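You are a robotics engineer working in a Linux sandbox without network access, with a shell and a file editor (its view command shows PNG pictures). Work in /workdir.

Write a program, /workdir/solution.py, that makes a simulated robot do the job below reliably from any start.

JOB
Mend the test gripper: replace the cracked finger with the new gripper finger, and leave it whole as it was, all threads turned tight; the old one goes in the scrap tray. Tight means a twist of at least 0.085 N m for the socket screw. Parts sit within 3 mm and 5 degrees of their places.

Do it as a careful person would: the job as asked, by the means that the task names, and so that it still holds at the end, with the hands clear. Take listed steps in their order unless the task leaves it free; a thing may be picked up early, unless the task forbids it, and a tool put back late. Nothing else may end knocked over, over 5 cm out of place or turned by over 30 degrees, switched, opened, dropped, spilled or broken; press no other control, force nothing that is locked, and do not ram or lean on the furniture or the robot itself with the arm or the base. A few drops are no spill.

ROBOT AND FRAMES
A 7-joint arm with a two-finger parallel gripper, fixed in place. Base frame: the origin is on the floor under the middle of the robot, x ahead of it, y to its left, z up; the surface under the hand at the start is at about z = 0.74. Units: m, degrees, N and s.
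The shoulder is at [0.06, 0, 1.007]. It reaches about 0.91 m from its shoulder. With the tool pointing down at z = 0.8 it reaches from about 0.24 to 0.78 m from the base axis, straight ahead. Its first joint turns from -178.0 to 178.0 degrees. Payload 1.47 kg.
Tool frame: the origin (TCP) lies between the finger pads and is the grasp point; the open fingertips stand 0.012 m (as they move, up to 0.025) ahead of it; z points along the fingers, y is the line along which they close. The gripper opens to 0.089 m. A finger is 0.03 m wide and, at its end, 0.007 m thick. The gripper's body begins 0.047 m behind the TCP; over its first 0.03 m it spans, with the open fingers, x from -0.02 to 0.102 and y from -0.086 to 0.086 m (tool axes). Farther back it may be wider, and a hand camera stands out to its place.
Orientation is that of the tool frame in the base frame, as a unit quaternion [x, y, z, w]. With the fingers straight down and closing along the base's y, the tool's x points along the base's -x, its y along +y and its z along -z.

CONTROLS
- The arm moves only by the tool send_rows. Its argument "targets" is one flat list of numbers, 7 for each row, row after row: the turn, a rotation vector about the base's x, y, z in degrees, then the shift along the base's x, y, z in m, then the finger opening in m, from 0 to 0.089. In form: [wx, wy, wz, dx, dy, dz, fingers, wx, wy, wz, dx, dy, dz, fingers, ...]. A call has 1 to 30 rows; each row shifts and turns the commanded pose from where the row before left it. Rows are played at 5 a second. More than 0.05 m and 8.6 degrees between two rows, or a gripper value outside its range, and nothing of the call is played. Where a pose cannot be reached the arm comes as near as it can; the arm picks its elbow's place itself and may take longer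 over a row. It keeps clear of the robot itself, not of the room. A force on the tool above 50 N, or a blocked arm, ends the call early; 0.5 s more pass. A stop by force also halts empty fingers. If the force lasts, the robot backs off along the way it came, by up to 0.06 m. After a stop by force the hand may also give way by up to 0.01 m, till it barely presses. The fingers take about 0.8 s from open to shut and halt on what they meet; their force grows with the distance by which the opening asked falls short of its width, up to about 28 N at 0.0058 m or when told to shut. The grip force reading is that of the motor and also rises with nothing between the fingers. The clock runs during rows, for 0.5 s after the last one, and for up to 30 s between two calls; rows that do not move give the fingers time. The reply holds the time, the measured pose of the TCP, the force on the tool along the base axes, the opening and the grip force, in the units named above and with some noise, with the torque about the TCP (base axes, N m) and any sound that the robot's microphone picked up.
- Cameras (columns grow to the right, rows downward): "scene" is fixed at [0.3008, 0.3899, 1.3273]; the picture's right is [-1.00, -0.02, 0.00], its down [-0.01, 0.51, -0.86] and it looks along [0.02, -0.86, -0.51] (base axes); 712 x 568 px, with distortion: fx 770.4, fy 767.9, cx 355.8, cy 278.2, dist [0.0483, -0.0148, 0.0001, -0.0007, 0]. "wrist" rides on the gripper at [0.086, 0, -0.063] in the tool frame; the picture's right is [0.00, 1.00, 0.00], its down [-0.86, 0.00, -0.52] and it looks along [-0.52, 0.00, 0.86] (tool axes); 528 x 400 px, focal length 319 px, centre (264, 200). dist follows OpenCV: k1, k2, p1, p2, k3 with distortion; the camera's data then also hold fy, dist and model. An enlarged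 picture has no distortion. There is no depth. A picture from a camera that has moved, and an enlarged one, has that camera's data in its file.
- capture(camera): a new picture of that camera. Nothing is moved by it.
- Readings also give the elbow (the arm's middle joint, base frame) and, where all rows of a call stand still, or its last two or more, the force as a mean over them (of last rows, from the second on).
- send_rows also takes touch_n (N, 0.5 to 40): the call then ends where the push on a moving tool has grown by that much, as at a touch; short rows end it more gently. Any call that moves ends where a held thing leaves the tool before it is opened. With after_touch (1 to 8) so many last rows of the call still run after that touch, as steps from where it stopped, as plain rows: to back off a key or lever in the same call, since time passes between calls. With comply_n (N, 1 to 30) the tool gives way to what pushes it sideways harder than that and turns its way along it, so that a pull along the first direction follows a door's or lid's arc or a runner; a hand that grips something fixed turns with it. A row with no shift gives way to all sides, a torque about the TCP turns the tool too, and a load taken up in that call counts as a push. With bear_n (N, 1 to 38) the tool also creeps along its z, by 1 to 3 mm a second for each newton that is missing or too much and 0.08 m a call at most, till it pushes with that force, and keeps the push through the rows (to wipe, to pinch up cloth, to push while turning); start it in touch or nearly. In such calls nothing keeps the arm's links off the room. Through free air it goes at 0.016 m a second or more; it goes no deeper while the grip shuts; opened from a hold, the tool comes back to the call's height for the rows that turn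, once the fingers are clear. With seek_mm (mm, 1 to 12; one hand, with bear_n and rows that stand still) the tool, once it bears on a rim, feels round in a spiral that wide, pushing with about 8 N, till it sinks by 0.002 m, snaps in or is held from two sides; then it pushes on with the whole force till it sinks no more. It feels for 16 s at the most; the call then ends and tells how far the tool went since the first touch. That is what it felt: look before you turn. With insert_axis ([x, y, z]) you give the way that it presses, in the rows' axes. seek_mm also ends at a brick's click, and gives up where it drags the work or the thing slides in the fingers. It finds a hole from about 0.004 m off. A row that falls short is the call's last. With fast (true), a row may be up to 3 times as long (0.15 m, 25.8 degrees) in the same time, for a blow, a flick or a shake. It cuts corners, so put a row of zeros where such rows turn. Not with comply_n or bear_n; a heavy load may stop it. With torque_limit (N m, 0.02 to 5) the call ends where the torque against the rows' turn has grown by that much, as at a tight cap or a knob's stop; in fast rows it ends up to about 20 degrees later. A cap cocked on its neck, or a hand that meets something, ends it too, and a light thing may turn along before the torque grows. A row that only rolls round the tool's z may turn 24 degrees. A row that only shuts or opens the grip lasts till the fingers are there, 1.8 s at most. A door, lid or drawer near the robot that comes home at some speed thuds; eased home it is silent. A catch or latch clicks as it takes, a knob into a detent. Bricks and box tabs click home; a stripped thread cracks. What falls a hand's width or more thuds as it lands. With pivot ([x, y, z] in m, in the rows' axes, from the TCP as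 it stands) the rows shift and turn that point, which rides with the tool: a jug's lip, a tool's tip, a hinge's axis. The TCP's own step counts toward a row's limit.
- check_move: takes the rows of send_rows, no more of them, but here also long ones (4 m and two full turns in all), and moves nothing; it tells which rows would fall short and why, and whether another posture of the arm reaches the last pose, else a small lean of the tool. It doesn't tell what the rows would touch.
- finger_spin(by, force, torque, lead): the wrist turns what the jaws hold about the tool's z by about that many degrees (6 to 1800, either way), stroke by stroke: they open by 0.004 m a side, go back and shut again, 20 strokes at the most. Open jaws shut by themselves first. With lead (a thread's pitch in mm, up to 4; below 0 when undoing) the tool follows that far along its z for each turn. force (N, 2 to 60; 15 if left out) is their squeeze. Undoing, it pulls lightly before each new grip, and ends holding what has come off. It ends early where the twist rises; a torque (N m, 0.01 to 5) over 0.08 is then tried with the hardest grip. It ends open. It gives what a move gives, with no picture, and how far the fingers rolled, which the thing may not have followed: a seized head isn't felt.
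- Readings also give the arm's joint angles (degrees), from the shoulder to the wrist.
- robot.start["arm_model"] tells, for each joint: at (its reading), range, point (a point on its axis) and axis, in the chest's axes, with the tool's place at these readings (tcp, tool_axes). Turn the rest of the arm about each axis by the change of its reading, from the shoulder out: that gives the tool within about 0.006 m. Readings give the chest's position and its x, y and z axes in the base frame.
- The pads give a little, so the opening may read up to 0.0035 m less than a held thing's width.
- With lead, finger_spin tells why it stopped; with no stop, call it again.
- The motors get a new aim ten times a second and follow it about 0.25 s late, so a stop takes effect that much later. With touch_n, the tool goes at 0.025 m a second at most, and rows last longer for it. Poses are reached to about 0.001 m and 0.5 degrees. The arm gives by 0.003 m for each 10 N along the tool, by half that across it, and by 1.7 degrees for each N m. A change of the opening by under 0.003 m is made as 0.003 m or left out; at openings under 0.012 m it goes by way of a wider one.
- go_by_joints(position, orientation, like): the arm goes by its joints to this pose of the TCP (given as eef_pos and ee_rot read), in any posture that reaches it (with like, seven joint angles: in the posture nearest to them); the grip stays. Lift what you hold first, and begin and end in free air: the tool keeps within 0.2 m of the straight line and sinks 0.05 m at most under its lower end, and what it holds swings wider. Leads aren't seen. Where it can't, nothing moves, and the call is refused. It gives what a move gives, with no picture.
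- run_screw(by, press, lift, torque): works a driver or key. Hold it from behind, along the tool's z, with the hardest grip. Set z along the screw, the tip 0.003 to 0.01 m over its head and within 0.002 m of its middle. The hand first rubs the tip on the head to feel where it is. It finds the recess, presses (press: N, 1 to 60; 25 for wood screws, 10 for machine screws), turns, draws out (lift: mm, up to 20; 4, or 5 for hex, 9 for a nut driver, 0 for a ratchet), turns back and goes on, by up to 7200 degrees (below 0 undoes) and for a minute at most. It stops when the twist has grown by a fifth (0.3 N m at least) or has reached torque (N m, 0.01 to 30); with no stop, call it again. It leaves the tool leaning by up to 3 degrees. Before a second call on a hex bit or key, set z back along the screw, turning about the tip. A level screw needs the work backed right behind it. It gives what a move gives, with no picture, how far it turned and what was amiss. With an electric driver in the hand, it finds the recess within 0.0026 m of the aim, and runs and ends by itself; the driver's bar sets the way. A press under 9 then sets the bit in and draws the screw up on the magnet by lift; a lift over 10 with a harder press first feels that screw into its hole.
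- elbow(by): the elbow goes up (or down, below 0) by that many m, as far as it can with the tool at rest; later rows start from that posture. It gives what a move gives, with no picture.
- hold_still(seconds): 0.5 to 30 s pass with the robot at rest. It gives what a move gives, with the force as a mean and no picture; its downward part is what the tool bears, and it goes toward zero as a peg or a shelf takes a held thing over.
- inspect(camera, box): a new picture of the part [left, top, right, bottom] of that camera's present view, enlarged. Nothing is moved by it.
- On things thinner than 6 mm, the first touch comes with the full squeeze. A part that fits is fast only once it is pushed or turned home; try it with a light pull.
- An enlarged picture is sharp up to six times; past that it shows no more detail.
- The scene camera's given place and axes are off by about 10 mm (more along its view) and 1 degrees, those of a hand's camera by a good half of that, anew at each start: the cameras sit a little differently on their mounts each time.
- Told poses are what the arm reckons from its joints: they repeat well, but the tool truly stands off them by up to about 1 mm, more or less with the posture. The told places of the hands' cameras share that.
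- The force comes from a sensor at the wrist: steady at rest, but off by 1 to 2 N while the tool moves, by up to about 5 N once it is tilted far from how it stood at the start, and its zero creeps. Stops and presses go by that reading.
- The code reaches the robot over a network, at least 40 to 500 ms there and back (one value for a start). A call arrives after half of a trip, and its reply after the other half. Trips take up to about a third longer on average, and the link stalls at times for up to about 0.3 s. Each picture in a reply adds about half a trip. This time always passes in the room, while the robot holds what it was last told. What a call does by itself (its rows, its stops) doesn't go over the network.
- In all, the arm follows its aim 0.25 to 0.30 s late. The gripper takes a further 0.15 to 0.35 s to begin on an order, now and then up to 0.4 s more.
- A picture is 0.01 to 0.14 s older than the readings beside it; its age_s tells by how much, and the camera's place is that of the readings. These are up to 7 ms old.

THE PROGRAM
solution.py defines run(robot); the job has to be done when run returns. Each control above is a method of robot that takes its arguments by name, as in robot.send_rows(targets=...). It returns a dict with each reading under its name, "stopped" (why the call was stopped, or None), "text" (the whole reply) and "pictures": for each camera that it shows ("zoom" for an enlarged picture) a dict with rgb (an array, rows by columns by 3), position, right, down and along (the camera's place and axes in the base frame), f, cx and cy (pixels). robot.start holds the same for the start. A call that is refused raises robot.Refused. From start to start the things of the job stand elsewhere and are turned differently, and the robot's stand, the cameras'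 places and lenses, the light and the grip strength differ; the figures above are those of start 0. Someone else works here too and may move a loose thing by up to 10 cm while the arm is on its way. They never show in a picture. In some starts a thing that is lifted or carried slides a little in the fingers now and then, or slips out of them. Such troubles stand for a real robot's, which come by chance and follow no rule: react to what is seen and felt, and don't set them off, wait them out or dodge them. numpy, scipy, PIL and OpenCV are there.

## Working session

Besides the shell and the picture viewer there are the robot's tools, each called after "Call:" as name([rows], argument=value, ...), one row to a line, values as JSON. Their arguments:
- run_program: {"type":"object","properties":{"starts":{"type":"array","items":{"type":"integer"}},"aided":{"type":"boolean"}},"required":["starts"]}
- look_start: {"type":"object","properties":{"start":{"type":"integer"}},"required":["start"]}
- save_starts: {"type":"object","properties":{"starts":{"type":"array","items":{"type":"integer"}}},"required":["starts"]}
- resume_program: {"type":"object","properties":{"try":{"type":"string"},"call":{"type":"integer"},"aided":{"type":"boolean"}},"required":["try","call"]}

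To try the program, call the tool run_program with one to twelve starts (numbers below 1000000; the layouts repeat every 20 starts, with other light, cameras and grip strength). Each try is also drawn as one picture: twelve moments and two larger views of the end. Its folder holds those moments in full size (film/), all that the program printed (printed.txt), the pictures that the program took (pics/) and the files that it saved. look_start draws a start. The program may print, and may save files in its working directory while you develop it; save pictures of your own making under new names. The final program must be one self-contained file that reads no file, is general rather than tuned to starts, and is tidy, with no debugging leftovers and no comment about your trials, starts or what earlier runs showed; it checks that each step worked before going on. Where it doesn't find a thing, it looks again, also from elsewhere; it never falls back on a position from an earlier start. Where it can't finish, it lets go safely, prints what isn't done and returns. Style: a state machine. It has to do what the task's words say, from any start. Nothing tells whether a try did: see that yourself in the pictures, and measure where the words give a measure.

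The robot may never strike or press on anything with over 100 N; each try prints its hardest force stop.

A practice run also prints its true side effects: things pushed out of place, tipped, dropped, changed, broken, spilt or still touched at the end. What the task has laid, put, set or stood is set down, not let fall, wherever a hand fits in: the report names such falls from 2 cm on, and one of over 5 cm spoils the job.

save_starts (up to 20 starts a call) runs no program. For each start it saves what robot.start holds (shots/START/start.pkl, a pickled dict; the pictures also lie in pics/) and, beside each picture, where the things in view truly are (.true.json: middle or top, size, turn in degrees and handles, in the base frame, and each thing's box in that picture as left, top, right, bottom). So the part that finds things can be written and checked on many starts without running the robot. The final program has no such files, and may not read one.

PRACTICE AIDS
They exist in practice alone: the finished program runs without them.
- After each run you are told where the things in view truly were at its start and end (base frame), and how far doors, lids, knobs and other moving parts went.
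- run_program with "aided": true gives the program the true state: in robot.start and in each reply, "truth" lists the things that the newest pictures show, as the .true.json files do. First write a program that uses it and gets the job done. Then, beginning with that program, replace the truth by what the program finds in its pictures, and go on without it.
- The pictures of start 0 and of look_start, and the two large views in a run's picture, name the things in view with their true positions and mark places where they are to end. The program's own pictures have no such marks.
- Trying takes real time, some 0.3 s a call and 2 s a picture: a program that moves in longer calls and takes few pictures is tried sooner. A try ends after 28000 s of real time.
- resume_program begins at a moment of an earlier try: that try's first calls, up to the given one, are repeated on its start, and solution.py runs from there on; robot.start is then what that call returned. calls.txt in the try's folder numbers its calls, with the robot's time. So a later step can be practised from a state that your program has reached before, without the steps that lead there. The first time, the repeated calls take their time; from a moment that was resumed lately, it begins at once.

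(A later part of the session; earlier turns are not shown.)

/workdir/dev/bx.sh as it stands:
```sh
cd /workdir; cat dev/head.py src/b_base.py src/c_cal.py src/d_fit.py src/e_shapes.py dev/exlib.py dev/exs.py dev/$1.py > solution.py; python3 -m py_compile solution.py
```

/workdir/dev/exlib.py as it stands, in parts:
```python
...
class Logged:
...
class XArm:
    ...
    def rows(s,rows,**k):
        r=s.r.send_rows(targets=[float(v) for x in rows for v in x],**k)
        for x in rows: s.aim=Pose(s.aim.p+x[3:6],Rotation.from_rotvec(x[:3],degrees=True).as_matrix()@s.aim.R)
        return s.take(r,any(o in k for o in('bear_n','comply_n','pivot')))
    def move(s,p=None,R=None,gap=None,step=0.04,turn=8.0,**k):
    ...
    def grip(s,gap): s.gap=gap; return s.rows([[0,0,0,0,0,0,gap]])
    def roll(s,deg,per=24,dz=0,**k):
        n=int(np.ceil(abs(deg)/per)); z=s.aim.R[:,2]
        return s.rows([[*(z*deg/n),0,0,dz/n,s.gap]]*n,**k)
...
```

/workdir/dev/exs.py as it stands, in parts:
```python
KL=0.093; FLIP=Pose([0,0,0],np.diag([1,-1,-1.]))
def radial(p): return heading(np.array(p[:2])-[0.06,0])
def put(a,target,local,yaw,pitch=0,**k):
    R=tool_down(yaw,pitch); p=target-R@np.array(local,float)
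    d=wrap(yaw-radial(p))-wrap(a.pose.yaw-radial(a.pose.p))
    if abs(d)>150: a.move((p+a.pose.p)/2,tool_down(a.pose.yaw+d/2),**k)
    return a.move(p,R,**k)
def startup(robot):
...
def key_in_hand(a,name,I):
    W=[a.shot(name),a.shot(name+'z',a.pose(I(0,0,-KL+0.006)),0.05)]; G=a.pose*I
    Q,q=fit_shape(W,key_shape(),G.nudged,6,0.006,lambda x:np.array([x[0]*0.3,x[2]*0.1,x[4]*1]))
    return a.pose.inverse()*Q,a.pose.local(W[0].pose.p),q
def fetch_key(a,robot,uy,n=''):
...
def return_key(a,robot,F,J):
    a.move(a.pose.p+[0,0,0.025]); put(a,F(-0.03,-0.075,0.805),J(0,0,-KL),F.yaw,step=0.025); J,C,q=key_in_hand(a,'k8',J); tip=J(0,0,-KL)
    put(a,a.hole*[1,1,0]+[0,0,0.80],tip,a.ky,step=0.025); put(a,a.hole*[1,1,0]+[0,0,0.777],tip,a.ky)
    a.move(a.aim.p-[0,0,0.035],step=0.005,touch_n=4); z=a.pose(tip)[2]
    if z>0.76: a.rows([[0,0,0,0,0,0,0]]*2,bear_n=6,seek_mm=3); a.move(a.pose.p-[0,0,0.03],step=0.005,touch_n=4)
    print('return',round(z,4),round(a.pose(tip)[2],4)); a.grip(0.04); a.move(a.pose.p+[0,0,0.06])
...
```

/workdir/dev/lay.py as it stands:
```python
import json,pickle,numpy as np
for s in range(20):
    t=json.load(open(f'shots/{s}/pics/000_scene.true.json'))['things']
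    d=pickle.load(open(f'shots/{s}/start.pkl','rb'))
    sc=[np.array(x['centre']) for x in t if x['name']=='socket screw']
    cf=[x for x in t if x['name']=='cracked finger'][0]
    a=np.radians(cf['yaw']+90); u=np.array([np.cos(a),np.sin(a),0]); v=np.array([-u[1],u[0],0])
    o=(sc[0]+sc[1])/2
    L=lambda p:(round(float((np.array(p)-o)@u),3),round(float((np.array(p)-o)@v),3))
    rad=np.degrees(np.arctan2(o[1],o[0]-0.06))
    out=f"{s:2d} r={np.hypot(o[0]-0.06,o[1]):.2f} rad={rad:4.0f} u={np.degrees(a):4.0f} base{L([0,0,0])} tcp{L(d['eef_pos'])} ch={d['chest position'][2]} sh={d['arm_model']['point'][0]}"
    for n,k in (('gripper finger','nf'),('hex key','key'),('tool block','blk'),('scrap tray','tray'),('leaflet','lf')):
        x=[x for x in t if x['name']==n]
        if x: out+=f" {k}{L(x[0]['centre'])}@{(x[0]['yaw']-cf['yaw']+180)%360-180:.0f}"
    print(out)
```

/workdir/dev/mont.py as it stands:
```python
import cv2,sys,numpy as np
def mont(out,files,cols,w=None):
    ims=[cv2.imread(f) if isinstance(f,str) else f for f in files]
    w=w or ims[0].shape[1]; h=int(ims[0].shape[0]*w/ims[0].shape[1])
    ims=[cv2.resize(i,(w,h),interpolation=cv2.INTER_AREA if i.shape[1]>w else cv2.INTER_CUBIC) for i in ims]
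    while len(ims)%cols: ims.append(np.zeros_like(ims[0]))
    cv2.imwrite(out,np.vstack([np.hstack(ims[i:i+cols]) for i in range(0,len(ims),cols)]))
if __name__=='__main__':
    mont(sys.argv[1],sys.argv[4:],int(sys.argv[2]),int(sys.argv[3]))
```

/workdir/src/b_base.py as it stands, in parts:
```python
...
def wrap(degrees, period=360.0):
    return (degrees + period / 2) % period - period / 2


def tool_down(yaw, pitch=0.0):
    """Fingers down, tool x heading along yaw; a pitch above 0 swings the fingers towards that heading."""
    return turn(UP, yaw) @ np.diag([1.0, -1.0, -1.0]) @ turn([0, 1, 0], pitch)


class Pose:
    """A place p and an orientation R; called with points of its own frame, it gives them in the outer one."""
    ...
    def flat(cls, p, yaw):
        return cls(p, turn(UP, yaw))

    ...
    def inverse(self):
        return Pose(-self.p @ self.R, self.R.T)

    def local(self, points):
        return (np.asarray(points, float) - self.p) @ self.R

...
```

```bash
cd /workdir; cat dev/lg.py dev/off.py dev/pk.py dev/t6.py; ls runs/010_start8 | tr '\n' ' '; cat runs/010_start8/printed.txt | cut -c1-600
```

```text
import json,sys,numpy as np
from scipy.spatial.transform import Rotation as Rot
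run=sys.argv[1]; a,b=int(sys.argv[2]),int(sys.argv[3]); names=sys.argv[4:] 
for l in open(f'/workdir/runs/{run}/log.jsonl'):
    e=json.loads(l); r=e['reply']
    if not a<=e['n']<=b or 'eef_pos' not in r: continue
    R=Rot.from_quat(r['ee_rot']).as_matrix(); p=np.array(r['eef_pos'])
    opt={k:v for k,v in e['args'].items() if k not in('targets','position','orientation','like')}
    s=f"{e['n']} {e['tag'][:12]} t{r['t']} r{len(e['args'].get('targets',[]))//7} {' '.join(f'{k[:4]}={v}' for k,v in opt.items())} p{np.round(p*1000,1).tolist()} y{np.degrees(np.arctan2(R[1,0],R[0,0])):.0f} F{r['ft_force']} T{r['wrist_torque']} g{r['finger_gap']*1000:.1f}"
    for t in r.get('truth',[]):
        for n in names:
            if n=='q': continue
            if n.lstrip('@') in t['name']:
                c=np.array(t['centre']); s+=f" |{t['name'][:5]} {np.round(((c-p)@R if n[0]=='@' else c)*1000).astype(int).tolist()} y{t['yaw']:.0f} t{t['tilt']}"
    if 'q' in names: s+=' q'+str(r['joint angles'])
    odd=[x for x in r['text'].split('\n') if not x.startswith(('t:','eef_pos','ee_rot','ft_force','mean force','wrist_torque','finger_gap','grip_force','joint angles','elbow','joints allow','chest'))]
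    print(s,' '.join(odd)[:int(__import__('os').environ.get('W',90))])
# offline helpers
import glob,sys
for f in ['dev/head.py','src/b_base.py','src/c_cal.py','src/d_fit.py','src/e_shapes.py','dev/exlib.py']: exec(open('/workdir/'+f).read())
sys.path.insert(0,'/workdir/dev')
from mont import mont
def load(run,n,cal=None):
    r=pickle.load(open(f'{run}/{n}.pkl','rb')); cam,p=list(r['pictures'].items())[0]
    v=View(p,(r.get('cal',np.zeros(6)) if cal is None else cal) if p['position'][2]<1.25 else np.zeros(6))
    v.tool=Pose(*r['tool']) if 'tool' in r else None; v.gap=r.get('gap'); v.T={}
    for t in r.get('truth') or []: v.T.setdefault(t['name'],[]).append(t)
    return v
def draw(v,pose=None,parts=(),k=2,crop=None):
    im=cv2.resize(np.clip(v.rgb[:,:,::-1],0,255).astype(np.uint8),None,fx=k,fy=k,interpolation=cv2.INTER_CUBIC)
    if pose is not None:
        for look,pts,n in outline(v,pose,parts):
            for q in v.project(pose(pts)) if len(pts) else []: cv2.circle(im,tuple(int(round((c+0.5)*k-0.5)) for c in q),1,(0,255,255),-1)
    for h in v.hand: cv2.polylines(im,[np.int32((cv2.convexHull(np.float32(v.project(h.corners)))+0.5)*k)],True,(255,0,255),1)
    return im
import pickle,sys,cv2
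sys.path.insert(0,'/workdir/dev')
from mont import mont
def load(run,n):
    r=pickle.load(open(f'{run}/{n}.pkl','rb')); return r,list(r['pictures'].values())[0]
if __name__=='__main__':
    run=sys.argv[1]
    mont('/workdir/dev/m.png',[load(run,n)[1]['rgb'][:,:,::-1].copy() for n in sys.argv[4:]],int(sys.argv[2]),int(sys.argv[3]))
exec(open('/workdir/dev/off.py').read())
m=pickle.load(open('/workdir/shots/0/start.pkl','rb'))['arm_model']
def fk(q):
    P=Pose([0,0,1.007],np.eye(3))
    for a,p,d in zip(m['axis'],m['point'],np.array(q)-m['at']):
        R=turn(a,d); P=P*Pose(p-R@p,R)
    return P*Pose(m['tcp'],Rotation.from_matrix(np.array(m['tool_axes']).T).as_matrix())
print(fk([25.0, 16.5, 1.8, 133.7, -1.0, 29.6, -88.4]).p, fk([0,0,0,105,0,75,0]).p,fk([0,0,0,105,0,75,0]).R.round(2))
for pit in(-45,-30,0,30,45):
  for z in(0.768,0.84,0.9):
    s=''
    for r in(0.25,0.3,0.35,0.4,0.45,0.5,0.55,0.6,0.65,0.7,0.75):
        def res(x):
            P=fk([0,x[0],0,x[1],0,x[2],0]); return np.r_[(P.p-[r+0.06,0,z])*1000,turn_between(P.R,tool_down(0,pit))*5]
        sol=least_squares(res,[10,120,50],bounds=([-116,-3,-95],[118,181,178])); s+=f' {sol.x[2]:4.0f}/{sol.x[1]:3.0f}' if sol.cost<1 else '    -    '
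    print(pit,z,s)
cal0.pkl cal1.pkl cal2.pkl cal3.pkl cal4.pkl cal5.pkl calls.txt ch0.pkl ch1.pkl chs.pkl f0.pkl f1.pkl film film.png g0.pkl g1.pkl g2.pkl h0.pkl h1.pkl hw0.pkl hw1.pkl i0.pkl i1.pkl j0.pkl j1.pkl k7.pkl k7z.pkl k8.pkl k8z.pkl k9.pkl k9z.pkl kz0.pkl kz0b.pkl kz1.pkl kz1b.pkl log.jsonl n0.pkl n1.pkl n2.pkl n3.pkl n4.pkl n5.pkl n6.pkl p0.pkl p1.pkl pics printed.txt scr0.pkl scr1.pkl solution.py survey.pkl t0.pkl t1.pkl u0.pkl u1.pkl cal [-5.1 -7.5 -6.7 -0.9  0.  12.4] z 0.7935 worst 0.23
heads [7.1000e-01 4.0000e-02 7.8483e+02] 0.34 1.0
touch [ -2.1  -0.5 101. ] [-1.1 -0.5 99.3]
u0  [-3.0 T-0.01 y-165 z774 t0] [-2.2 T-0.01 y135 z775 t0] [1.3 T-0.02 y-40 z776 t0] [2.1 T-0.02 y-165 z776 t0] [2.8 T-0.02 y136 z777 t0] [3.4 T-0.02 y15 z778 t0] 4.1
touch [-1.1 -0.5 99.3] [ -2.6  -0.4 102. ]
u1  [-2.6 T-0.01 y-164 z774 t0] [-0.8 T-0.01 y80 z775 t0] [2.0 T-0.01 y-43 z776 t0] [2.5 T-0.02 y-164 z776 t0] [3.1 T-0.02 y76 z777 t0] [7.5 T-0.02 y-48 z778 t0] 4.1
return 0.75 0.75
pick [-3.1 -0.5 16.5] None 0.0095 stopped in row 2: the force on the tool  0.0095
  seek 19.2 stops so far: 2, the hardest at 62 N
ins 0.87 [90.6 15.7 12.4] [90.  12.6 -4.9]
pick [ 2.8 -0.4 16.9] None 0.0095 stopped in row 3: the force on the tool  0.0095
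ins 0.96 [12.4  0.3 -2. ] [12.4  0.3 -2. ]
old 0.0201 stopped in row 3: the force on the tool changed by as much as was asked; the commanded pose now lies on the row's line, as far along as the tool got
inhand [-0.2  0.1 -0. ] 0.4 0.92
fit [ 0.6 -0.5 19.2] [0.1, -0.3, 0.0]
wiggle [-0.5 -0.6 18.9] [-0.8, -0.1, 2.8]
stop [-0.1 -0.6 18.8] [-0.6, -0.4, 0.5]
touch [-0.1 -0.1 93.8] [ 0.  -0.1 93.5]
t0  [-4.7 T0.0 y87 z777 t0] [-5.4 T0.0 y147 z776 t0] [-6.5 T0.0 y-153 z775 t0] [-7.1 T0.01 y-93 z774 t0] [-2.9 T0.0 y141 z774 t0] [-1.1 T0.0 y-92 z773 t0] STOP stopped in row 15: the torque grew by the amount asked; the  4.5
tq [0.0, 0.1, 0.14, 0.13] []
touch [-0.1 -0.1 93.8] [-4.900e+00 -1.000e-01  1.025e+02]
t1  [-12.3 T0.01 y-21 z778 t0] STOP stopped in row 15: the torque grew by the amount asked; the  4.3
tq [0.01, 0.03, 0.06, 0.08, 0.07, 0.09, 0.1] []
return 0.7758 0.7739
```

```bash
cd /workdir; python3 dev/pk.py runs/010_start16 3 640 survey ch0 ch1 chs g0 g1 g2 n2 n3
```

```text
(no output)
```

View /workdir/dev/m.png

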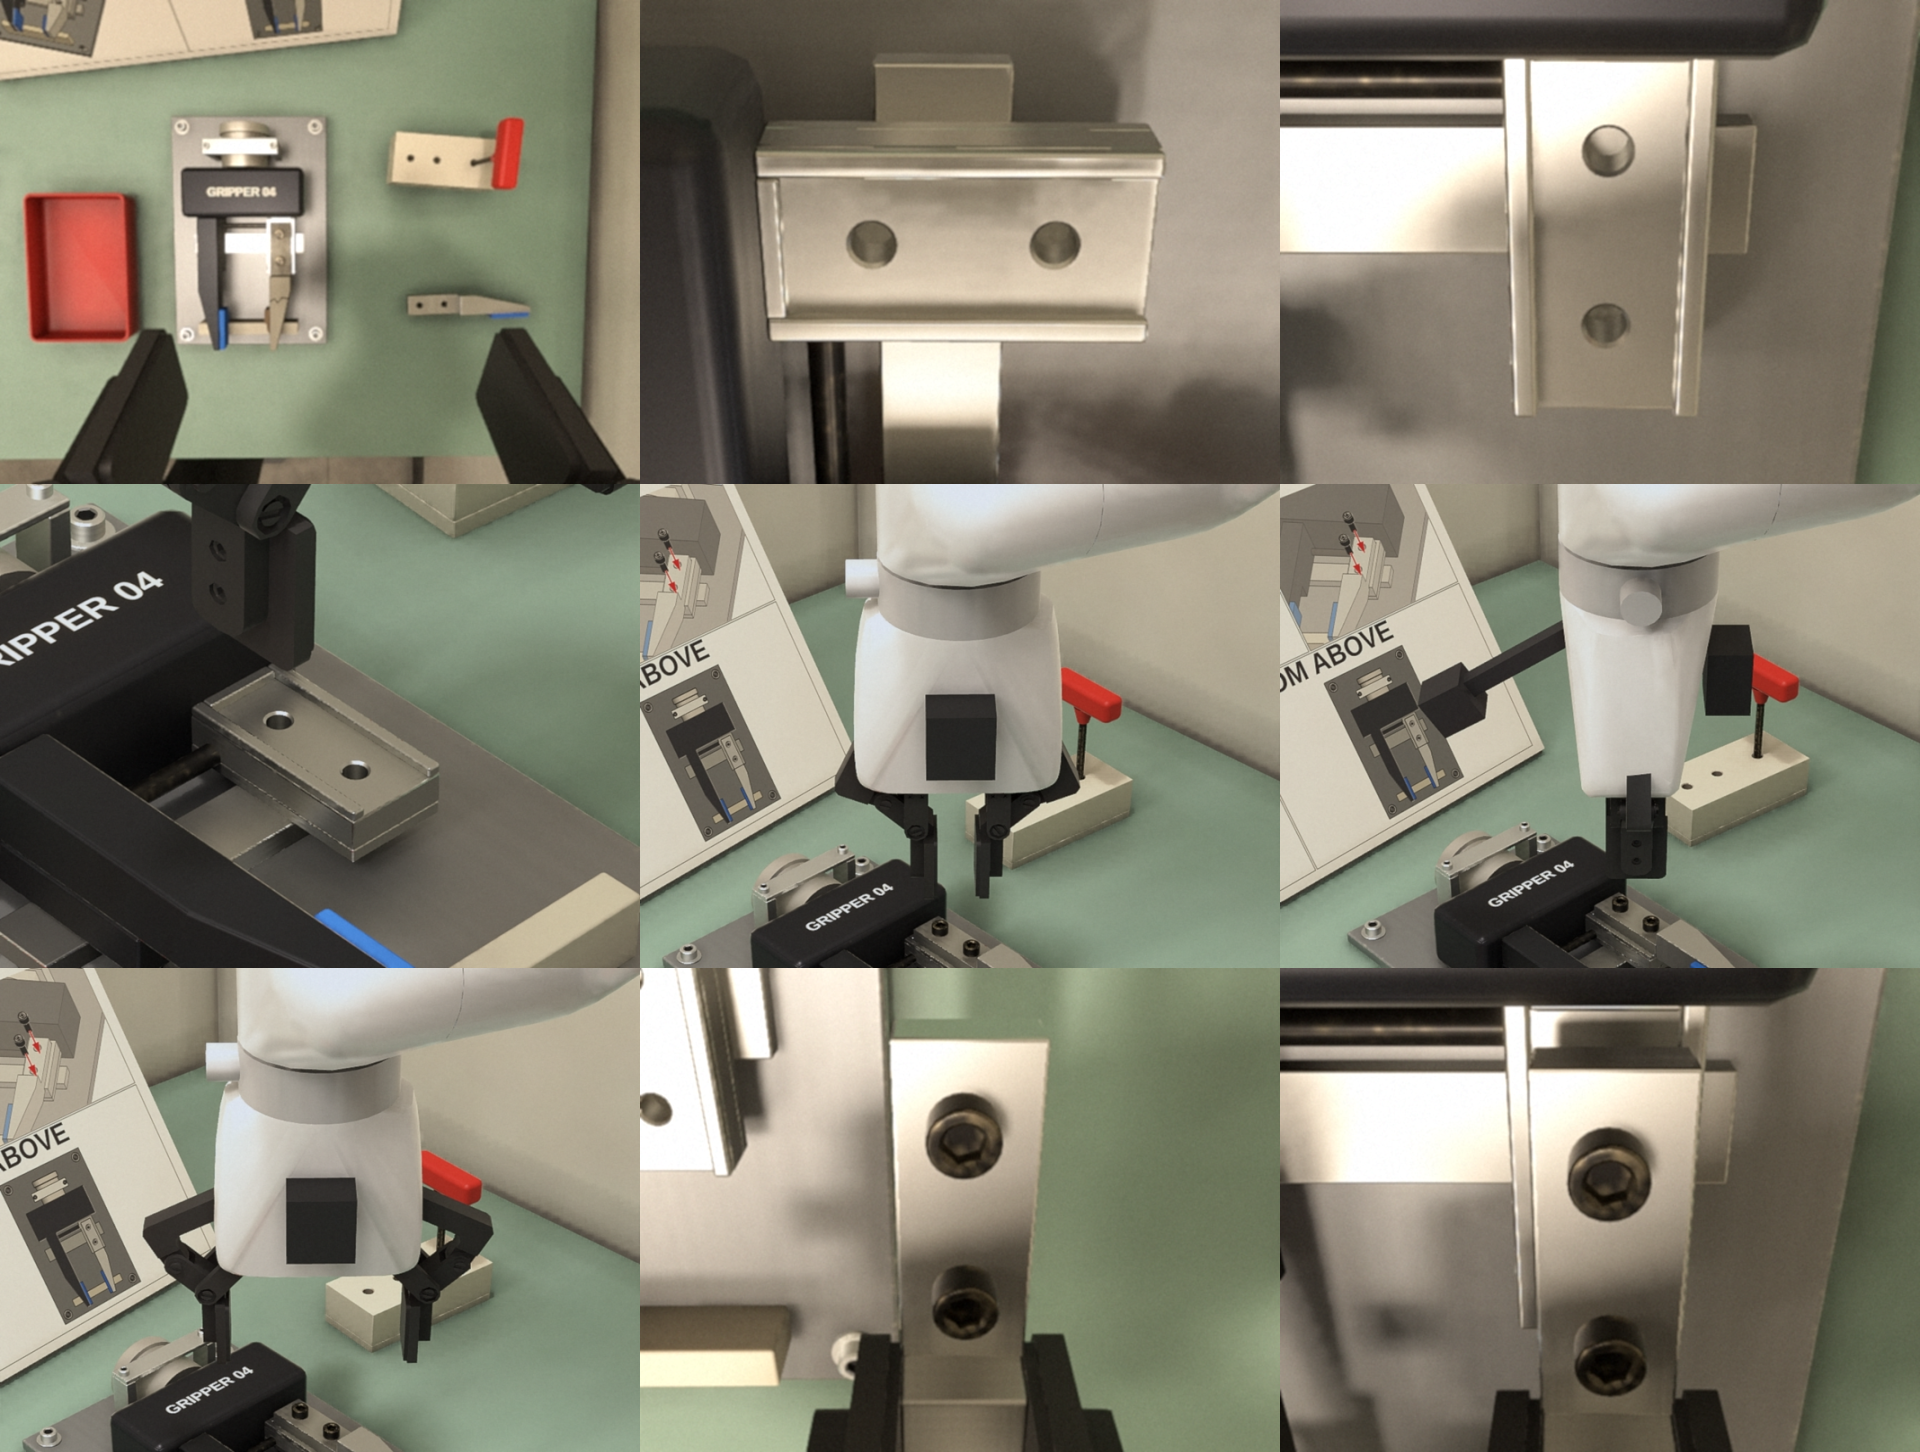

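```bash
cd /workdir; W=60 python3 dev/lg.py 010_start8 28 75 @key | cut -c1-230
```

```text
28  t34.3 r1  p[498.8, -257.4, 840.0] y-11 F[0.1, 0.0, 0.0] T[0.01, 0.0, -0.01] g15.6 |hex k [-1, 0, 43] y-100 t2 
29  t35.5 r3  p[498.6, -257.9, 871.0] y-11 F[-0.2, 0.3, -0.7] T[-0.05, -0.02, -0.02] g15.6 |hex k [-1, -1, 48] y-100 t1 
30  t36.3 r1  p[499.2, -257.3, 900.1] y-10 F[0.3, 0.0, -0.2] T[0.02, 0.05, -0.01] g15.6 |hex k [-1, -1, 48] y-100 t1 
31  t38.1 r6  p[446.8, -139.1, 897.6] y0 F[0.1, -0.2, -0.7] T[0.03, 0.0, -0.01] g15.6 |hex k [-1, -1, 49] y-90 t0 
34  t39.9 r4  p[465.9, -64.5, 901.0] y-9 F[-0.2, -0.2, -0.6] T[0.03, -0.03, -0.01] g15.6 |hex k [-1, -1, 48] y-99 t0 
35  t41.9 r7  p[465.7, -64.8, 900.6] y-164 F[0.0, -0.1, -0.3] T[0.02, 0.0, -0.01] g15.6 |hex k [0, 0, 49] y106 t1 
36  t42.9 r1  p[461.6, -61.3, 890.2] y-164 F[0.4, -0.5, -0.4] T[0.08, 0.05, -0.01] g15.6 |hex k [0, 0, 48] y106 t0 
37  t44.7 r8 touc=3 p[461.3, -61.5, 883.3] y-164 F[-0.3, 0.0, 0.7] T[-0.03, 0.0, -0.01] g15.6 |hex k [0, 1, 48] y106 t0 stopped in row 6: the force on the tool changed by as much a
38  t45.5 r1  p[462.5, -64.7, 885.6] y-164 F[-0.4, -0.2, -0.4] T[0.03, -0.06, -0.01] g15.6 |hex k [0, 1, 49] y106 t0 
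39 u0s0 t49.7 r15 bear=4 torq=0.25 p[463.1, -63.6, 880.3] y146 F[-0.7, -0.6, 3.0] T[-0.07, 0.0, -0.01] g15.6 |hex k [0, 0, 48] y56 t0 
40 u0s0 t53.3 r15  p[462.1, -63.7, 884.9] y-164 F[-0.2, 0.1, -0.5] T[-0.02, -0.03, -0.01] g15.6 |hex k [0, 1, 48] y106 t0 
41 u0s1 t57.4 r15 bear=4 torq=0.25 p[463.1, -64.3, 881.1] y146 F[0.3, -1.9, 3.6] T[-0.13, -0.06, -0.01] g15.6 |hex k [0, 0, 48] y56 t0 
42 u0s1 t61.2 r15  p[463.2, -63.9, 885.9] y-164 F[3.1, 0.1, -1.5] T[-0.09, -0.3, -0.01] g16.0 |hex k [1, 0, 52] y106 t0 
43 u0s2 t65.4 r15 bear=4 torq=0.25 p[462.7, -64.8, 884.6] y146 F[1.6, -2.0, 4.4] T[-0.17, -0.29, -0.02] g16.0 |hex k [1, 0, 52] y56 t1 
44 u0s2 t69.0 r15  p[460.7, -63.8, 888.2] y-164 F[0.0, 0.2, 0.1] T[0.0, 0.0, -0.01] g16.0 |hex k [1, 1, 51] y106 t0 
45 u0s3 t73.1 r15 bear=4 torq=0.25 p[463.3, -64.5, 885.4] y146 F[0.2, -0.3, 4.0] T[-0.06, -0.14, -0.02] g16.0 |hex k [1, 0, 51] y56 t0 
46 u0s3 t76.7 r15  p[461.9, -63.5, 889.7] y-164 F[-0.2, 0.1, -0.9] T[-0.01, -0.04, -0.02] g16.0 |hex k [1, 1, 52] y106 t0 
47 u0s4 t80.9 r15 bear=4 torq=0.25 p[463.0, -64.3, 886.1] y146 F[1.4, 0.0, 3.1] T[0.04, -0.2, -0.02] g16.0 |hex k [0, 0, 51] y56 t0 
48 u0s4 t84.5 r15  p[462.2, -64.5, 889.8] y-164 F[0.0, 0.4, -0.3] T[-0.05, -0.09, -0.01] g16.0 |hex k [0, 1, 51] y106 t0 
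49 u0s5 t88.6 r15 bear=4 torq=0.25 p[462.9, -64.3, 886.7] y147 F[2.8, -1.8, 3.0] T[-0.1, -0.35, -0.02] g16.0 |hex k [0, 0, 51] y56 t0 
51 u0s5 t89.7 r1  p[461.2, -63.7, 896.4] y146 F[-0.5, 0.2, -0.5] T[-0.03, -0.07, -0.01] g16.0 |hex k [1, 0, 51] y56 t0 
52 u0s5 t91.7 r7  p[461.5, -63.3, 896.5] y-9 F[-0.1, -0.2, -0.2] T[0.03, -0.02, -0.01] g16.0 |hex k [-1, 0, 51] y-99 t0 
53 u0s5 t92.9 r2  p[490.5, -64.3, 897.7] y-9 F[-0.5, 0.3, -0.2] T[-0.05, -0.06, -0.01] g16.0 |hex k [-1, 0, 52] y-99 t0 
54 u0s5 t95.0 r7  p[490.6, -64.8, 898.3] y-164 F[-0.7, 0.0, -0.2] T[-0.01, -0.1, -0.01] g16.0 |hex k [0, 1, 51] y107 t0 
55 u0s5 t95.8 r1  p[488.0, -60.9, 888.5] y-164 F[-0.4, -0.3, -0.3] T[0.04, -0.07, 0.0] g16.0 |hex k [1, 0, 51] y107 t0 
56 u0s5 t97.2 r8 touc=3 p[488.5, -61.1, 886.0] y-164 F[-0.1, -0.3, 0.3] T[0.04, -0.05, -0.01] g16.0 |hex k [0, 0, 51] y107 t0 stopped in row 4: the force on the tool changed by as much a
57 u0s5 t98.0 r1  p[486.9, -64.6, 888.4] y-164 F[-0.4, -0.1, -0.5] T[0.01, -0.06, -0.01] g16.0 |hex k [1, 1, 51] y106 t0 
58 u1s0 t102.1 r15 bear=4 torq=0.25 p[488.7, -64.6, 883.4] y147 F[2.3, -1.5, 2.6] T[0.01, -0.29, -0.01] g16.0 |hex k [1, 0, 51] y57 t1 
59 u1s0 t105.8 r15  p[487.4, -64.2, 887.0] y-163 F[-0.4, -0.8, -0.6] T[0.1, -0.07, -0.01] g16.0 |hex k [0, 1, 51] y107 t0 
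60 u1s1 t110.0 r15 bear=4 torq=0.25 p[487.8, -64.4, 885.2] y147 F[2.6, -0.2, 0.2] T[0.05, -0.28, -0.01] g16.0 |hex k [1, 0, 51] y57 t1 
61 u1s1 t113.6 r15  p[486.0, -64.2, 890.7] y-163 F[0.0, -0.3, -0.1] T[0.06, 0.0, 0.0] g16.0 |hex k [0, 0, 55] y107 t0 
62 u1s2 t117.7 r15 bear=4 torq=0.25 p[488.1, -65.8, 888.0] y147 F[2.6, -0.6, 4.2] T[0.01, -0.31, -0.01] g16.0 |hex k [1, 0, 55] y57 t1 
63 u1s2 t121.3 r15  p[486.5, -65.0, 891.5] y-163 F[-0.3, -0.1, -0.1] T[0.04, -0.05, -0.01] g16.0 |hex k [0, 1, 55] y107 t0 
64 u1s3 t125.4 r15 bear=4 torq=0.25 p[488.3, -64.4, 888.5] y147 F[0.6, -0.1, 5.0] T[0.05, -0.15, -0.02] g16.0 |hex k [0, 0, 55] y57 t0 
65 u1s3 t129.2 r15  p[486.8, -64.4, 892.3] y-163 F[-0.3, 0.0, -0.6] T[0.04, -0.05, -0.01] g16.0 |hex k [0, 1, 54] y107 t1 
66 u1s4 t133.4 r15 bear=4 torq=0.25 p[488.3, -64.9, 889.1] y147 F[2.2, 0.2, 3.9] T[0.13, -0.26, -0.02] g16.0 |hex k [0, 1, 54] y57 t1 
67 u1s4 t137.0 r15  p[487.2, -65.4, 893.0] y-163 F[-0.5, -0.3, -0.3] T[0.08, -0.05, -0.01] g16.0 |hex k [0, 0, 55] y107 t0 
68 u1s5 t141.1 r15 bear=4 torq=0.25 p[486.9, -65.0, 893.5] y147 F[0.1, -0.8, 2.4] T[0.02, -0.08, -0.02] g16.0 |hex k [0, 0, 55] y57 t0 
70 u1s5 t142.1 r1  p[486.1, -64.7, 903.6] y147 F[-0.1, -0.6, -0.8] T[0.09, -0.02, -0.01] g16.0 |hex k [0, 0, 55] y57 t0 
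71 u1s5 t144.1 r7  p[486.3, -65.1, 902.5] y-9 F[-0.1, -0.2, -0.8] T[0.03, -0.02, 0.0] g16.0 |hex k [-1, -1, 55] y-99 t1 
72 return t144.9 r1  p[485.9, -64.8, 927.2] y-8 F[-0.2, -0.6, -1.0] T[0.09, -0.02, -0.01] g16.0 |hex k [-1, -1, 54] y-98 t0 
73 return t146.3 r4  p[448.5, -139.6, 906.2] y-0 F[-0.2, -0.5, -0.7] T[0.06, -0.03, -0.01] g16.0 |hex k [-1, 0, 54] y-90 t0 
```

```bash
cd /workdir; for s in 17 13 16 0 3; do echo == $s; cat runs/010_start$s/printed.txt | cut -c1-420; done
```

```text
== 17
cal [-18.7   3.3  -1.1   2.5  -3.1  13.9] z 0.7923 worst 0.35
heads [1.4000e-01 1.1300e+00 7.8301e+02] 0.53 0.98
touch [ -0.4   0.3 101.4] [ 0.6  0.3 99.4]
u0  [-2.6 T-0.01 y-156 z774 t0] [-2.0 T-0.01 y143 z775 t0] [-1.2 T-0.01 y83 z776 t0] [-0.2 T-0.02 y23 z777 t0] [5.0 T0.0 y149 z777 t0] [5.9 T-0.01 y23 z778 t0] 4.2
touch [ 0.6  0.3 99.4] [ -3.5   0.2 106.9]
u1  [0.6 T-0.01 y83 z774 t0] [5.0 T0.0 y-60 z775 t0] [5.6 T-0.01 y-170 z775 t0] [9.9 T-0.01 y65 z776 t0] [8.6 T-0.02 y-38 z777 t0] [13.6 T-0.01 y147 z777 t0] 4.2
return 0.7817 0.7555
pick [-3.2 -0.1 16.7] None 0.0096 stopped in row 2: the force on the tool  0.0096
  seek 5.1 d from two sides; the commanded pose is now the measured one
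ins 0.0 [-12.6 230.2  29.5] [-12.5 230.   29.4]
pick [ 2.4  0.  16.6] None 0.0096 stopped in row 3: the force on the tool  0.0096
  seek 4.9 d from two sides; the commanded pose is now the measured one
ins 0.0 [ -7.4 233.   32.4] [ -7.1 233.1  32.7]
old 0.0256 stopped in row 3: the force on the tool changed by as much as was asked; the commanded pose now lies on the row's line, as far along as the tool got
inhand [ 0.3  0.5 -0. ] 0.4 0.91
fit [ 0.2 -0.2 19.4] [-0.1, 0.1, 0.8]
wiggle [-0.8 -0.4 19.4] [0.0, -0.1, 1.0]
stop [ 1.8 -0.3 19.5] [0.2, 0.2, -0.1]
touch [ 1.6  0.4 91.8] [ 1.3  0.3 92.3]
t0  [-4.1 T0.0 y94 z777 t0] [-4.9 T0.0 y154 z776 t0] [-5.9 T0.01 y-146 z775 t0] [-6.6 T0.0 y-27 z775 t0] [-5.8 T0.0 y34 z774 t0] [-3.4 T0.01 y-116 z773 t0] STOP stopped in row 12: the torque grew by the amount asked; the  3.4
tq [0.01, 0.0, -0.01, 0.0, 0.0, 0.12, 0.37] []
touch [ 1.6  0.4 91.8] [ -3.2   0.2 100.3]
t1  [0.8 T0.05 y-154 z777 t0] STOP stopped in row 14: the torque grew by the amount asked; the  3.7
tq [0.05, 0.06, 0.07, 0.1, 0.09, 0.1, 0.13] []
return 0.7779 0.7774
== 13
cal [ -0.  -10.6  -3.9   1.    5.2  10. ] z 0.7921 worst 0.12
heads [-4.4000e-01  7.6000e-01  7.8403e+02] -0.16 1.0
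touch [-0.7 -0.6 93.8] [-2.  -0.6 96.3]
u0  [0.2 T-0.01 y1 z773 t0] [0.3 T0.0 y3 z773 t0] [-0.0 T-0.01 y4 z773 t0] [-3.1 T0.0 y-144 z774 t0] [1.4 T-0.01 y93 z775 t0] [5.8 T0.01 y-44 z775 t0] 4.3
touch [-2.  -0.6 96.3] [ -4.   -0.6 100.2]
u1  [-0.1 T-0.02 y0 z773 t0] [0.2 T-0.01 y1 z773 t0] [0.3 T0.0 y1 z773 t0] [0.2 T-0.01 y1 z773 t0] [-0.0 T0.0 y2 z773 t0] [-1.8 T-0.02 y2 z773 t0] 4.3
return 0.7453 0.7453
pick [-3.7 -0.  15.9] None 0.0096 stopped in row 2: the force on the tool  0.0096
ins 0.97 [-12.7   0.2  -1.2] [-12.7   0.2  -1.2]
pick [ 1.9 -0.3 16.2] None 0.009 stopped in row 2: the force on the tool  0.0
== 16
cal [-5.6  1.   2.1 -3.2 -1.2 -4.2] z 0.792 worst 0.25
heads [-9.2000e-01  5.0000e-02  7.8359e+02] -0.28 0.79
touch [-0.1 -0.3 94.3] [ 1.  -0.3 92.4]
u0  [-3.3 T-0.01 y-179 z774 t0] [-2.4 T-0.01 y121 z775 t0] [-1.7 T-0.01 y62 z776 t0] [-0.8 T-0.01 y2 z777 t0] [-0.2 T0.0 y-58 z778 t0] [3.0 T0.0 y-178 z778 t0] 4.4
touch [ 1.  -0.3 92.4] [-0.1 -0.3 94.4]
u1  [-2.8 T-0.01 y-177 z774 t0] [-2.0 T-0.01 y123 z775 t0] [-1.2 T-0.01 y64 z776 t0] [1.8 T0.0 y-56 z777 t0] [2.5 T-0.01 y-117 z777 t0] [4.7 T0.0 y-175 z778 t0] 4.4
return 0.7453 0.7453
pick [-3.6 -0.2 15.8] None 0.0097 None 0.0097
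ins 0.95 [-13.2   0.1  -0.3] [-13.2   0.1  -0.3]
pick [ 1.8  0.  16. ] None 0.0097 None 0.0097
ins 0.78 [13.   0.1 -0.4] [13.   0.1 -0.4]
old 0.0199 None
inhand [-0.3  0.2 -0. ] 0.1 0.88
fit [-0.7 -0.1  0.4] [-0.4, 0.0, 0.0]
stop [ 0.7 -0.3  0.4] [-1.2, 0.0, -0.2]
touch [-0.3 -0.8 94. ] [ 0.5 -0.8 92.5]
t0  [-5.1 T0.02 y-46 z777 t0] [-3.2 T0.01 y73 z777 t0] [-4.1 T0.02 y133 z776 t0] [-4.9 T0.01 y-167 z775 t0] [-5.8 T0.02 y-106 z774 t0] [-6.5 T0.01 y0 z773 t0] STOP stopped in row 14: the torque grew by the amount asked; the  4.0
tq [0.01, 0.01, 0.01, 0.15, 0.21, 0.27, 0.3] []
touch [-0.3 -0.8 94. ] [-1.2 -0.8 95.4]
t1  [-2.9 T0.02 y-105 z777 t0] [-4.0 T-0.01 y-46 z776 t0] [-4.8 T0.01 y15 z775 t0] [-5.7 T0.02 y74 z775 t0] [-6.5 T0.02 y134 z774 t0] [-3.1 T0.01 y-25 z773 t0] STOP stopped in row 13: the torque grew by the amount asked; the  3.6
tq [0.01, 0.01, 0.01, 0.01, 0.01, 0.18, 0.37] []
return 0.7445 0.7445
== 0
cal [-4.6  8.  -3.2  3.8 -0.3  6.5] z 0.7926 worst 0.1
heads [-5.2000e-01  6.0000e-01  7.8471e+02] 0.16 0.91
touch [ 0.  -0.5 95.4] [ 1.4 -0.5 92.9]
u0  [-3.0 T0.0 y141 z774 t0] [-2.0 T-0.01 y81 z775 t0] [-1.4 T-0.01 y21 z776 t0] [-0.8 T-0.02 y-99 z777 t0] [-0.1 T-0.02 y141 z777 t0] [0.5 T-0.02 y21 z778 t0] 4.4
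touch [ 1.4 -0.5 92.9] [ 1.5 -0.5 92.6]
u1  [-2.9 T-0.02 y142 z774 t0] [-2.6 T-0.01 y23 z775 t0] [-2.0 T-0.01 y-98 z776 t0] [-1.2 T-0.01 y142 z776 t0] [3.2 T-0.01 y31 z777 t0] [-0.2 T-0.02 y-98 z778 t0] 4.3
return 0.7453 0.7453
pick [-2.9  0.3 16.8] None 0.0096 stopped in row 2: the force on the tool  0.0096
ins 1.0 [-12.9  -0.3   4.6] [-12.9  -0.3   4.6]
pick [ 1.8  0.2 17.1] None 0.0096 stopped in row 2: the force on the tool  0.0083
ins 0.81 [12.2  0.5  3.1] [12.2  0.5  3.1]
old 0.02 stopped in row 4: the force on the tool changed by as much as was asked; the commanded pose now lies on the row's line, as far along as the tool got
inhand [-1.   0.5 -0. ] 0.3 0.91
fit [ 0.1 -0.  18.5] [0.3, 0.1, 0.6]
wiggle [-0.4  0.1 18.6] [0.7, 0.7, 2.9]
stop [ 1.5 -0.5 18.3] [0.7, 0.0, 0.5]
touch [-1.6 -0.1 95.8] [ -5.7  -0.3 103.1]
t0  [-18.5 T0.0 y41 z802 t79] [-31.6 T0.01 y40 z802 t79] [-31.7 T0.02 y41 z802 t79] [-31.6 T0.01 y41 z802 t79] [-31.5 T0.01 y41 z802 t79] [-31.7 T0.02 y41 z802 t79] [-31.6 T0.0 y41 z802 t79] [-31.5 T0.01 y41 z802 t79] 4.8
touch [-1.6 -0.1 95.8] [ -5.2  -0.3 102.3]
t1  [-18.2 T0.09 y-98 z778 t0] [-20.4 T0.03 y-98 z778 t0] STOP stopped in row 9: the torque grew by the amount asked; the c 2.9
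tq [0.03, 0.04, 0.05, 0.09, 0.1, 0.1, 0.1] []
return 0.7768 0.7753
== 3
cal [ 5.   7.3 -2.5 -6.8  1.4  5.9] z 0.7924 worst 0.22
heads [-6.5000e-01  1.7000e-01  7.8441e+02] 0.16 1.0
touch [-0.3  0.1 93.8] [ 0.   0.1 93.2]
u0  [-3.0 T0.0 y-113 z774 t0] [-2.2 T-0.01 y-171 z775 t0] [-1.3 T0.01 y128 z776 t0] [-0.6 T0.0 y68 z777 t0] [0.4 T0.0 y7 z778 t0] [0.6 T0.01 y-53 z778 t0] 4.4
touch [ 0.   0.1 93.2] [ 0.2  0.  93. ]
u1  [-2.8 T0.0 y-113 z774 t0] [-2.0 T0.0 y-173 z775 t0] [-1.4 T-0.01 y129 z776 t0] [-0.7 T-0.01 y68 z777 t0] [0.4 T0.0 y8 z778 t0] [0.7 T0.02 y-52 z778 t0] 4.5
return 0.7426 0.7426
pick [-3.3 -0.2 15.7] None 0.0097 None 0.0097
  seek 18.5 st axes: [[1.0, 0.0, 0.0], [0.0, 1.0, 0.0], [0.0, 0.0, 1.0]]
ins 0.91 [-13.9  -0.    9. ] [-16.6   0.4  -0.5]
pick [ 1.8  0.1 16.9] None 0.0097 None 0.0097
ins 0.81 [12.4 -0.8 -0.8] [12.4 -0.8 -0.8]
old 0.02 None
inhand [-0.2 -0.   0. ] 0.0 0.94
fit [-1.   0.1  0.1] [0.3, 0.4, 0.0]
stop [-0.5  0.3  0.1] [-0.4, -0.1, -0.1]
touch [-2.9 -0.6 94. ] [-3.1 -0.5 94.4]
t0  [-4.2 T0.01 y18 z777 t0] [-5.0 T0.02 y78 z776 t0] [-1.7 T0.0 y-67 z776 t0] [-2.6 T0.02 y59 z775 t0] [-3.1 T0.0 y-174 z775 t0] [-3.7 T0.01 y-53 z774 t0] [-4.3 T0.02 y146 z773 t0] [-8.1 T0.01 y116 z773 t0] STOP stopped in row 10: the torque grew by the amount asked; the  3.0
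tq [0.01, 0.01, 0.01, 0.02, 0.24, 0.3, 0.37] []
touch [-2.9 -0.6 94. ] [-3.  -0.5 94.2]
t1  [-0.3 T0.01 y71 z777 t0] [-0.9 T0.01 y-160 z777 t0] [-5.2 T0.04 y18 z776 t0] [-2.2 T0.01 y146 z775 t0] [-2.7 T0.0 y-86 z775 t0] [-3.4 T0.01 y39 z774 t0] [-4.2 T0.03 y161 z774 t0] [-4.1 T0.0 y144 z773 t0] 4.9
return 0.77 0.7439
```

```bash
cd /workdir
cat > dev/ex10.py <<'E'
def hold_key(a,J,tipat,yaw,**k):
    T=Pose.flat(np.array(tipat)+[0,0,KL],yaw)*J.inverse(); return a.move(T.p,T.R,**k)
def keyyaw(a,J): return (a.pose*J).yaw
def gauge(a,F,J,n):
    y=F.yaw
    hold_key(a,J,F(0,0,0.80),y,step=0.025); J,C,q=key_in_hand(a,n,J); tip=J(0,0,-KL)
    hold_key(a,J,F(0,0,0.788),y); a.move(a.aim.p-[0,0,0.018],step=0.003,touch_n=3)
    c,t=a.pose(C),a.pose(tip); t2=a.pose.local(c+(t-c)*(0.778-c[2])/(t-c)[2])
    print(n,'tip',np.round(tip*1000,1),np.round(t2*1000,1),'lean',np.round(np.degrees(J.R[:2,2]),1),round(q,2))
    a.move(a.pose.p+[0,0,0.014])
    return Pose(J.p+t2-tip,J.R)
def scr(robot,S):
    sc=min(robot.T['socket screw'],key=lambda t:np.linalg.norm(np.array(t['centre'])-S)); return f"y{sc['yaw']:.0f}z{sc['centre'][2]*1000-700:.0f}t{sc['tilt']}"
def engage(a,robot,F,J,S,sign):
    tip=J(0,0,-KL); y=F.yaw; out=''
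    for i,off in enumerate(((0,0),(0,0),(1,0),(-1,0),(0,1),(0,-1))):
        T=S+F.R@[off[0]*0.0008,off[1]*0.0008,0]
        hold_key(a,J,T+[0,0,0.003],y+20*i); e=np.round((a.pose(tip)-S)@F.R*1000,1)
        piv=[float(x) for x in a.pose.R@tip]
        a.rows([[0]*7]*3,bear_n=4); d0=(S-a.pose(tip))[2]
        a.rows([[0,0,sign*7,0,0,0,0]]*10+[[0]*7]*2,bear_n=4,pivot=piv); d=(S-a.pose(tip))[2]
        out+=f" {e[:2]} d{d0*1000:.1f}>{d*1000:.1f} {scr(robot,S)}"
        if d>0.0028: print(' in',out,a.last['ft_force']); return True
        a.move(a.pose.p+[0,0,0.006])
    print(' NOT in',out); return False
def spin(a,robot,S,sign,total):
    ra=radial(S); zg=S[2]-0.004+KL; done=0; out=''
    first=True
    while True:
        left=170-sign*wrap(a.pose.yaw-ra)
        if not first:
            a.roll(-sign*left,bear_n=3,torque_limit=0.12 if sign<0 else 0.3); done+=340-(170-sign*wrap(a.pose.yaw-ra))+20
            out+=f" {scr(robot,S)}F{np.round(a.last['ft_force']).astype(int).tolist()}".replace(', ',',')
            if a.last['stopped']:
                out+=' STOP'; tq=[a.last['wrist_torque'][2]]
                while abs(tq[-1])<0.2 and abs(wrap(a.pose.yaw-ra))<170 and len(tq)<12: a.roll(-sign*4); tq.append(a.last['wrist_torque'][2])
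                out+=str(tq)
                if abs(tq[-1])>=0.2: a.roll(sign*6); break
            if done>=total: break
        y=a.pose.yaw; z=a.pose.p[2]
        a.gap=0.089; a.rows([[0,0,0,0,0,0,0.089]]); k=robot.T['hex key'][0]; t1=k['tilt']
        if first:
            a.move([*S[:2],zg],tool_down(y)); back=340-left+(left-340)%180-20 if False else None
        cur=sign*wrap(a.pose.yaw-ra)
        tgt=cur-180*np.floor((cur+20+170.5)/180)+20
        a.roll(sign*(cur-tgt)); a.move([*S[:2],zg+sign*done/360000],tool_down(ra+sign*tgt)); k=robot.T['hex key'][0]; t2=k['tilt']
        if first: done=cur-tgt-340+ (170-cur)*0 if False else -(tgt+170)
        a.grip(0); k=robot.T['hex key'][0]; out+=f" |{t1},{t2},{k['tilt']} g{a.last['finger_gap']*1000:.1f}"
        first=False
        if a.last['finger_gap']<0.012: print(out,'LOST'); return None
    print(out,round(done))
    tipw=S+[0,0,-0.004+sign*min(done/360000,0.005)]
    G=Pose(a.pose.local(tipw)-[0,0,KL],FLIP.R); J,C,q=key_in_hand(a,f'ke{robot.k}',G)
    print(' end',np.round(J.p*1000,1),np.round(J(0,0,-KL)*1000,1),np.round(np.degrees(J.R[:2,2]),1),robot.T['hex key'][0]['tilt'])
    a.move(a.pose.p+[0,0,0.014],step=0.005); print(' out',a.last['ft_force'],scr(robot,S),robot.T['hex key'][0]['tilt'])
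    a.roll(wrap(a.pose.yaw-ra)); return J
def run(robot):
    robot=Logged(robot); a,F=startup(robot); uy=F.yaw
    J=fetch_key(a,robot,uy); put(a,F(-0.01,-0.06,0.805),J(0,0,-KL),uy,step=0.025)
    for i,(u,sign) in enumerate(((-0.013,1),(0.013,1),(-0.013,-1),(0.013,-1))):
        robot.tag=f's{i}'; J=gauge(a,F,J,f'g{i}'); S=F(u,0,0.784 if sign>0 else 0.789)
        if not engage(a,robot,F,J,S,sign): return
        J=spin(a,robot,S,sign,1950 if sign>0 else 2600)
        if J is None: return
    robot.tag='return'; return_key(a,robot,F,J)
E
sh dev/bx.sh ex10; python3 dev/lay.py | cut -c1-200
```

```text
 0 r=0.51 rad= -63 u= -45 base(-0.526, 0.114) tcp(-0.083, 0.107) ch=1.007 sh=[0.06, 0.0, 0.0] nf(-0.183, -0.052)@133 key(0.081, -0.202)@12 tray(-0.021, 0.204)@0 lf(0.247, 0.122)@4
 1 r=0.64 rad=  76 u=  90 base(-0.626, 0.214) tcp(-0.271, 0.036) ch=1.0071 sh=[0.06, 0.0, 0.0] nf(-0.092, -0.118)@-96 key(0.038, -0.146)@-7 tray(-0.021, 0.204)@0
 2 r=0.48 rad=  42 u=  45 base(-0.526, 0.064) tcp(-0.087, -0.083) ch=1.0069 sh=[0.06, 0.0, 0.0] nf(-0.109, -0.127)@158 key(0.04, -0.179)@31 blk(0.028, -0.157)@31 tray(-0.021, 0.204)@0
 3 r=0.58 rad=  43 u=  45 base(-0.626, 0.064) tcp(-0.093, 0.07) ch=1.007 sh=[0.06, 0.0, 0.0] nf(-0.163, -0.121)@71 key(0.026, -0.2)@11 blk(0.023, -0.175)@11 tray(-0.021, 0.204)@0
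 4 r=0.56 rad= -61 u= -45 base(-0.576, 0.114) tcp(-0.124, 0.28) ch=1.007 sh=[0.06, 0.0, 0.0] nf(-0.054, -0.166)@-63 tray(-0.021, 0.204)@0
 5 r=0.53 rad=  48 u=  45 base(-0.576, 0.014) tcp(-0.116, -0.174) ch=1.0069 sh=[0.06, 0.0, 0.0] nf(-0.074, -0.156)@-81 key(0.0, -0.168)@4 blk(-0.0, -0.142)@4 lf(0.262, -0.062)@2
 6 r=0.58 rad=  48 u=  45 base(-0.626, 0.014) tcp(-0.256, 0.368) ch=1.0069 sh=[0.06, 0.0, 0.0] nf(-0.117, -0.147)@-12 tray(-0.022, 0.204)@0
 7 r=0.51 rad= -63 u= -45 base(-0.526, 0.114) tcp(-0.106, -0.014) ch=1.0069 sh=[0.06, 0.0, 0.0] nf(-0.104, -0.141)@-18 key(0.088, -0.183)@18 blk(0.082, -0.158)@18 tray(-0.021, 0.204)@0
 8 r=0.42 rad=  -9 u=   0 base(-0.476, 0.064) tcp(-0.115, -0.022) ch=1.007 sh=[0.06, 0.0, 0.0] nf(-0.103, -0.165)@55 key(0.023, -0.193)@-10 blk(0.029, -0.168)@-10 tray(-0.021, 0.204)@0
 9 r=0.56 rad=  27 u=  45 base(-0.576, 0.214) tcp(-0.18, 0.302) ch=1.0071 sh=[0.06, 0.0, 0.0] nf(-0.137, -0.16)@-126 tray(-0.021, 0.203)@0
10 r=0.48 rad= -70 u= -45 base(-0.476, 0.164) tcp(-0.058, 0.362) ch=1.0069 sh=[0.06, 0.0, 0.0] nf(-0.079, -0.1)@-140 tray(-0.021, 0.204)@0 lf(0.283, 0.573)@0
11 r=0.59 rad= -55 u= -45 base(-0.626, 0.064) tcp(-0.117, 0.018) ch=1.0072 sh=[0.06, 0.0, 0.0] nf(-0.144, -0.182)@134 key(0.062, -0.161)@10 blk(0.06, -0.135)@10 tray(-0.021, 0.204)@0
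12 r=0.53 rad=  43 u=  45 base(-0.576, 0.064) tcp(-0.192, 0.261) ch=1.0072 sh=[0.06, 0.0, 0.0] nf(-0.143, 0.017)@72 tray(-0.022, 0.204)@0
13 r=0.50 rad=  72 u=  90 base(-0.476, 0.214) tcp(-0.088, -0.142) ch=1.0072 sh=[0.06, 0.0, 0.0] nf(-0.147, -0.102)@6 key(0.1, -0.178)@5 blk(0.1, -0.152)@5
14 r=0.59 rad= -16 u=   0 base(-0.626, 0.164) tcp(-0.325, -0.157) ch=1.0069 sh=[0.06, 0.0, 0.0] nf(-0.097, -0.161)@52 key(0.041, -0.17)@22 blk(0.033, -0.145)@22
15 r=0.60 rad=  33 u=  45 base(-0.626, 0.164) tcp(-0.263, 0.134) ch=1.007 sh=[0.06, 0.0, 0.0] nf(-0.154, -0.139)@-41 key(-0.049, -0.198)@-3 blk(-0.045, -0.172)@-3 tray(-0.021, 0.204)@0
16 r=0.45 rad= -22 u=   0 base(-0.476, 0.164) tcp(-0.05, 0.344) ch=1.0068 sh=[0.06, 0.0, 0.0] nf(-0.064, -0.194)@92 tray(-0.021, 0.204)@0
17 r=0.47 rad=  -2 u=   0 base(-0.526, 0.014) tcp(-0.109, 0.035) ch=1.007 sh=[0.06, 0.0, 0.0] nf(-0.146, -0.185)@-29 key(0.098, -0.175)@-1 blk(0.1, -0.149)@-1 tray(-0.021, 0.204)@0
18 r=0.45 rad= -22 u=   0 base(-0.476, 0.164) tcp(-0.017, -0.097) ch=1.0069 sh=[0.06, 0.0, 0.0] nf(-0.072, -0.128)@-49 key(0.048, -0.203)@12 blk(0.045, -0.177)@12 tray(-0.021, 0.204)@0 lf(0.275, 0.061
19 r=0.53 rad=  20 u=  45 base(-0.526, 0.264) tcp(-0.144, 0.353) ch=1.007 sh=[0.06, 0.0, 0.0] nf(-0.103, -0.104)@168 tray(-0.02, 0.204)@0
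```

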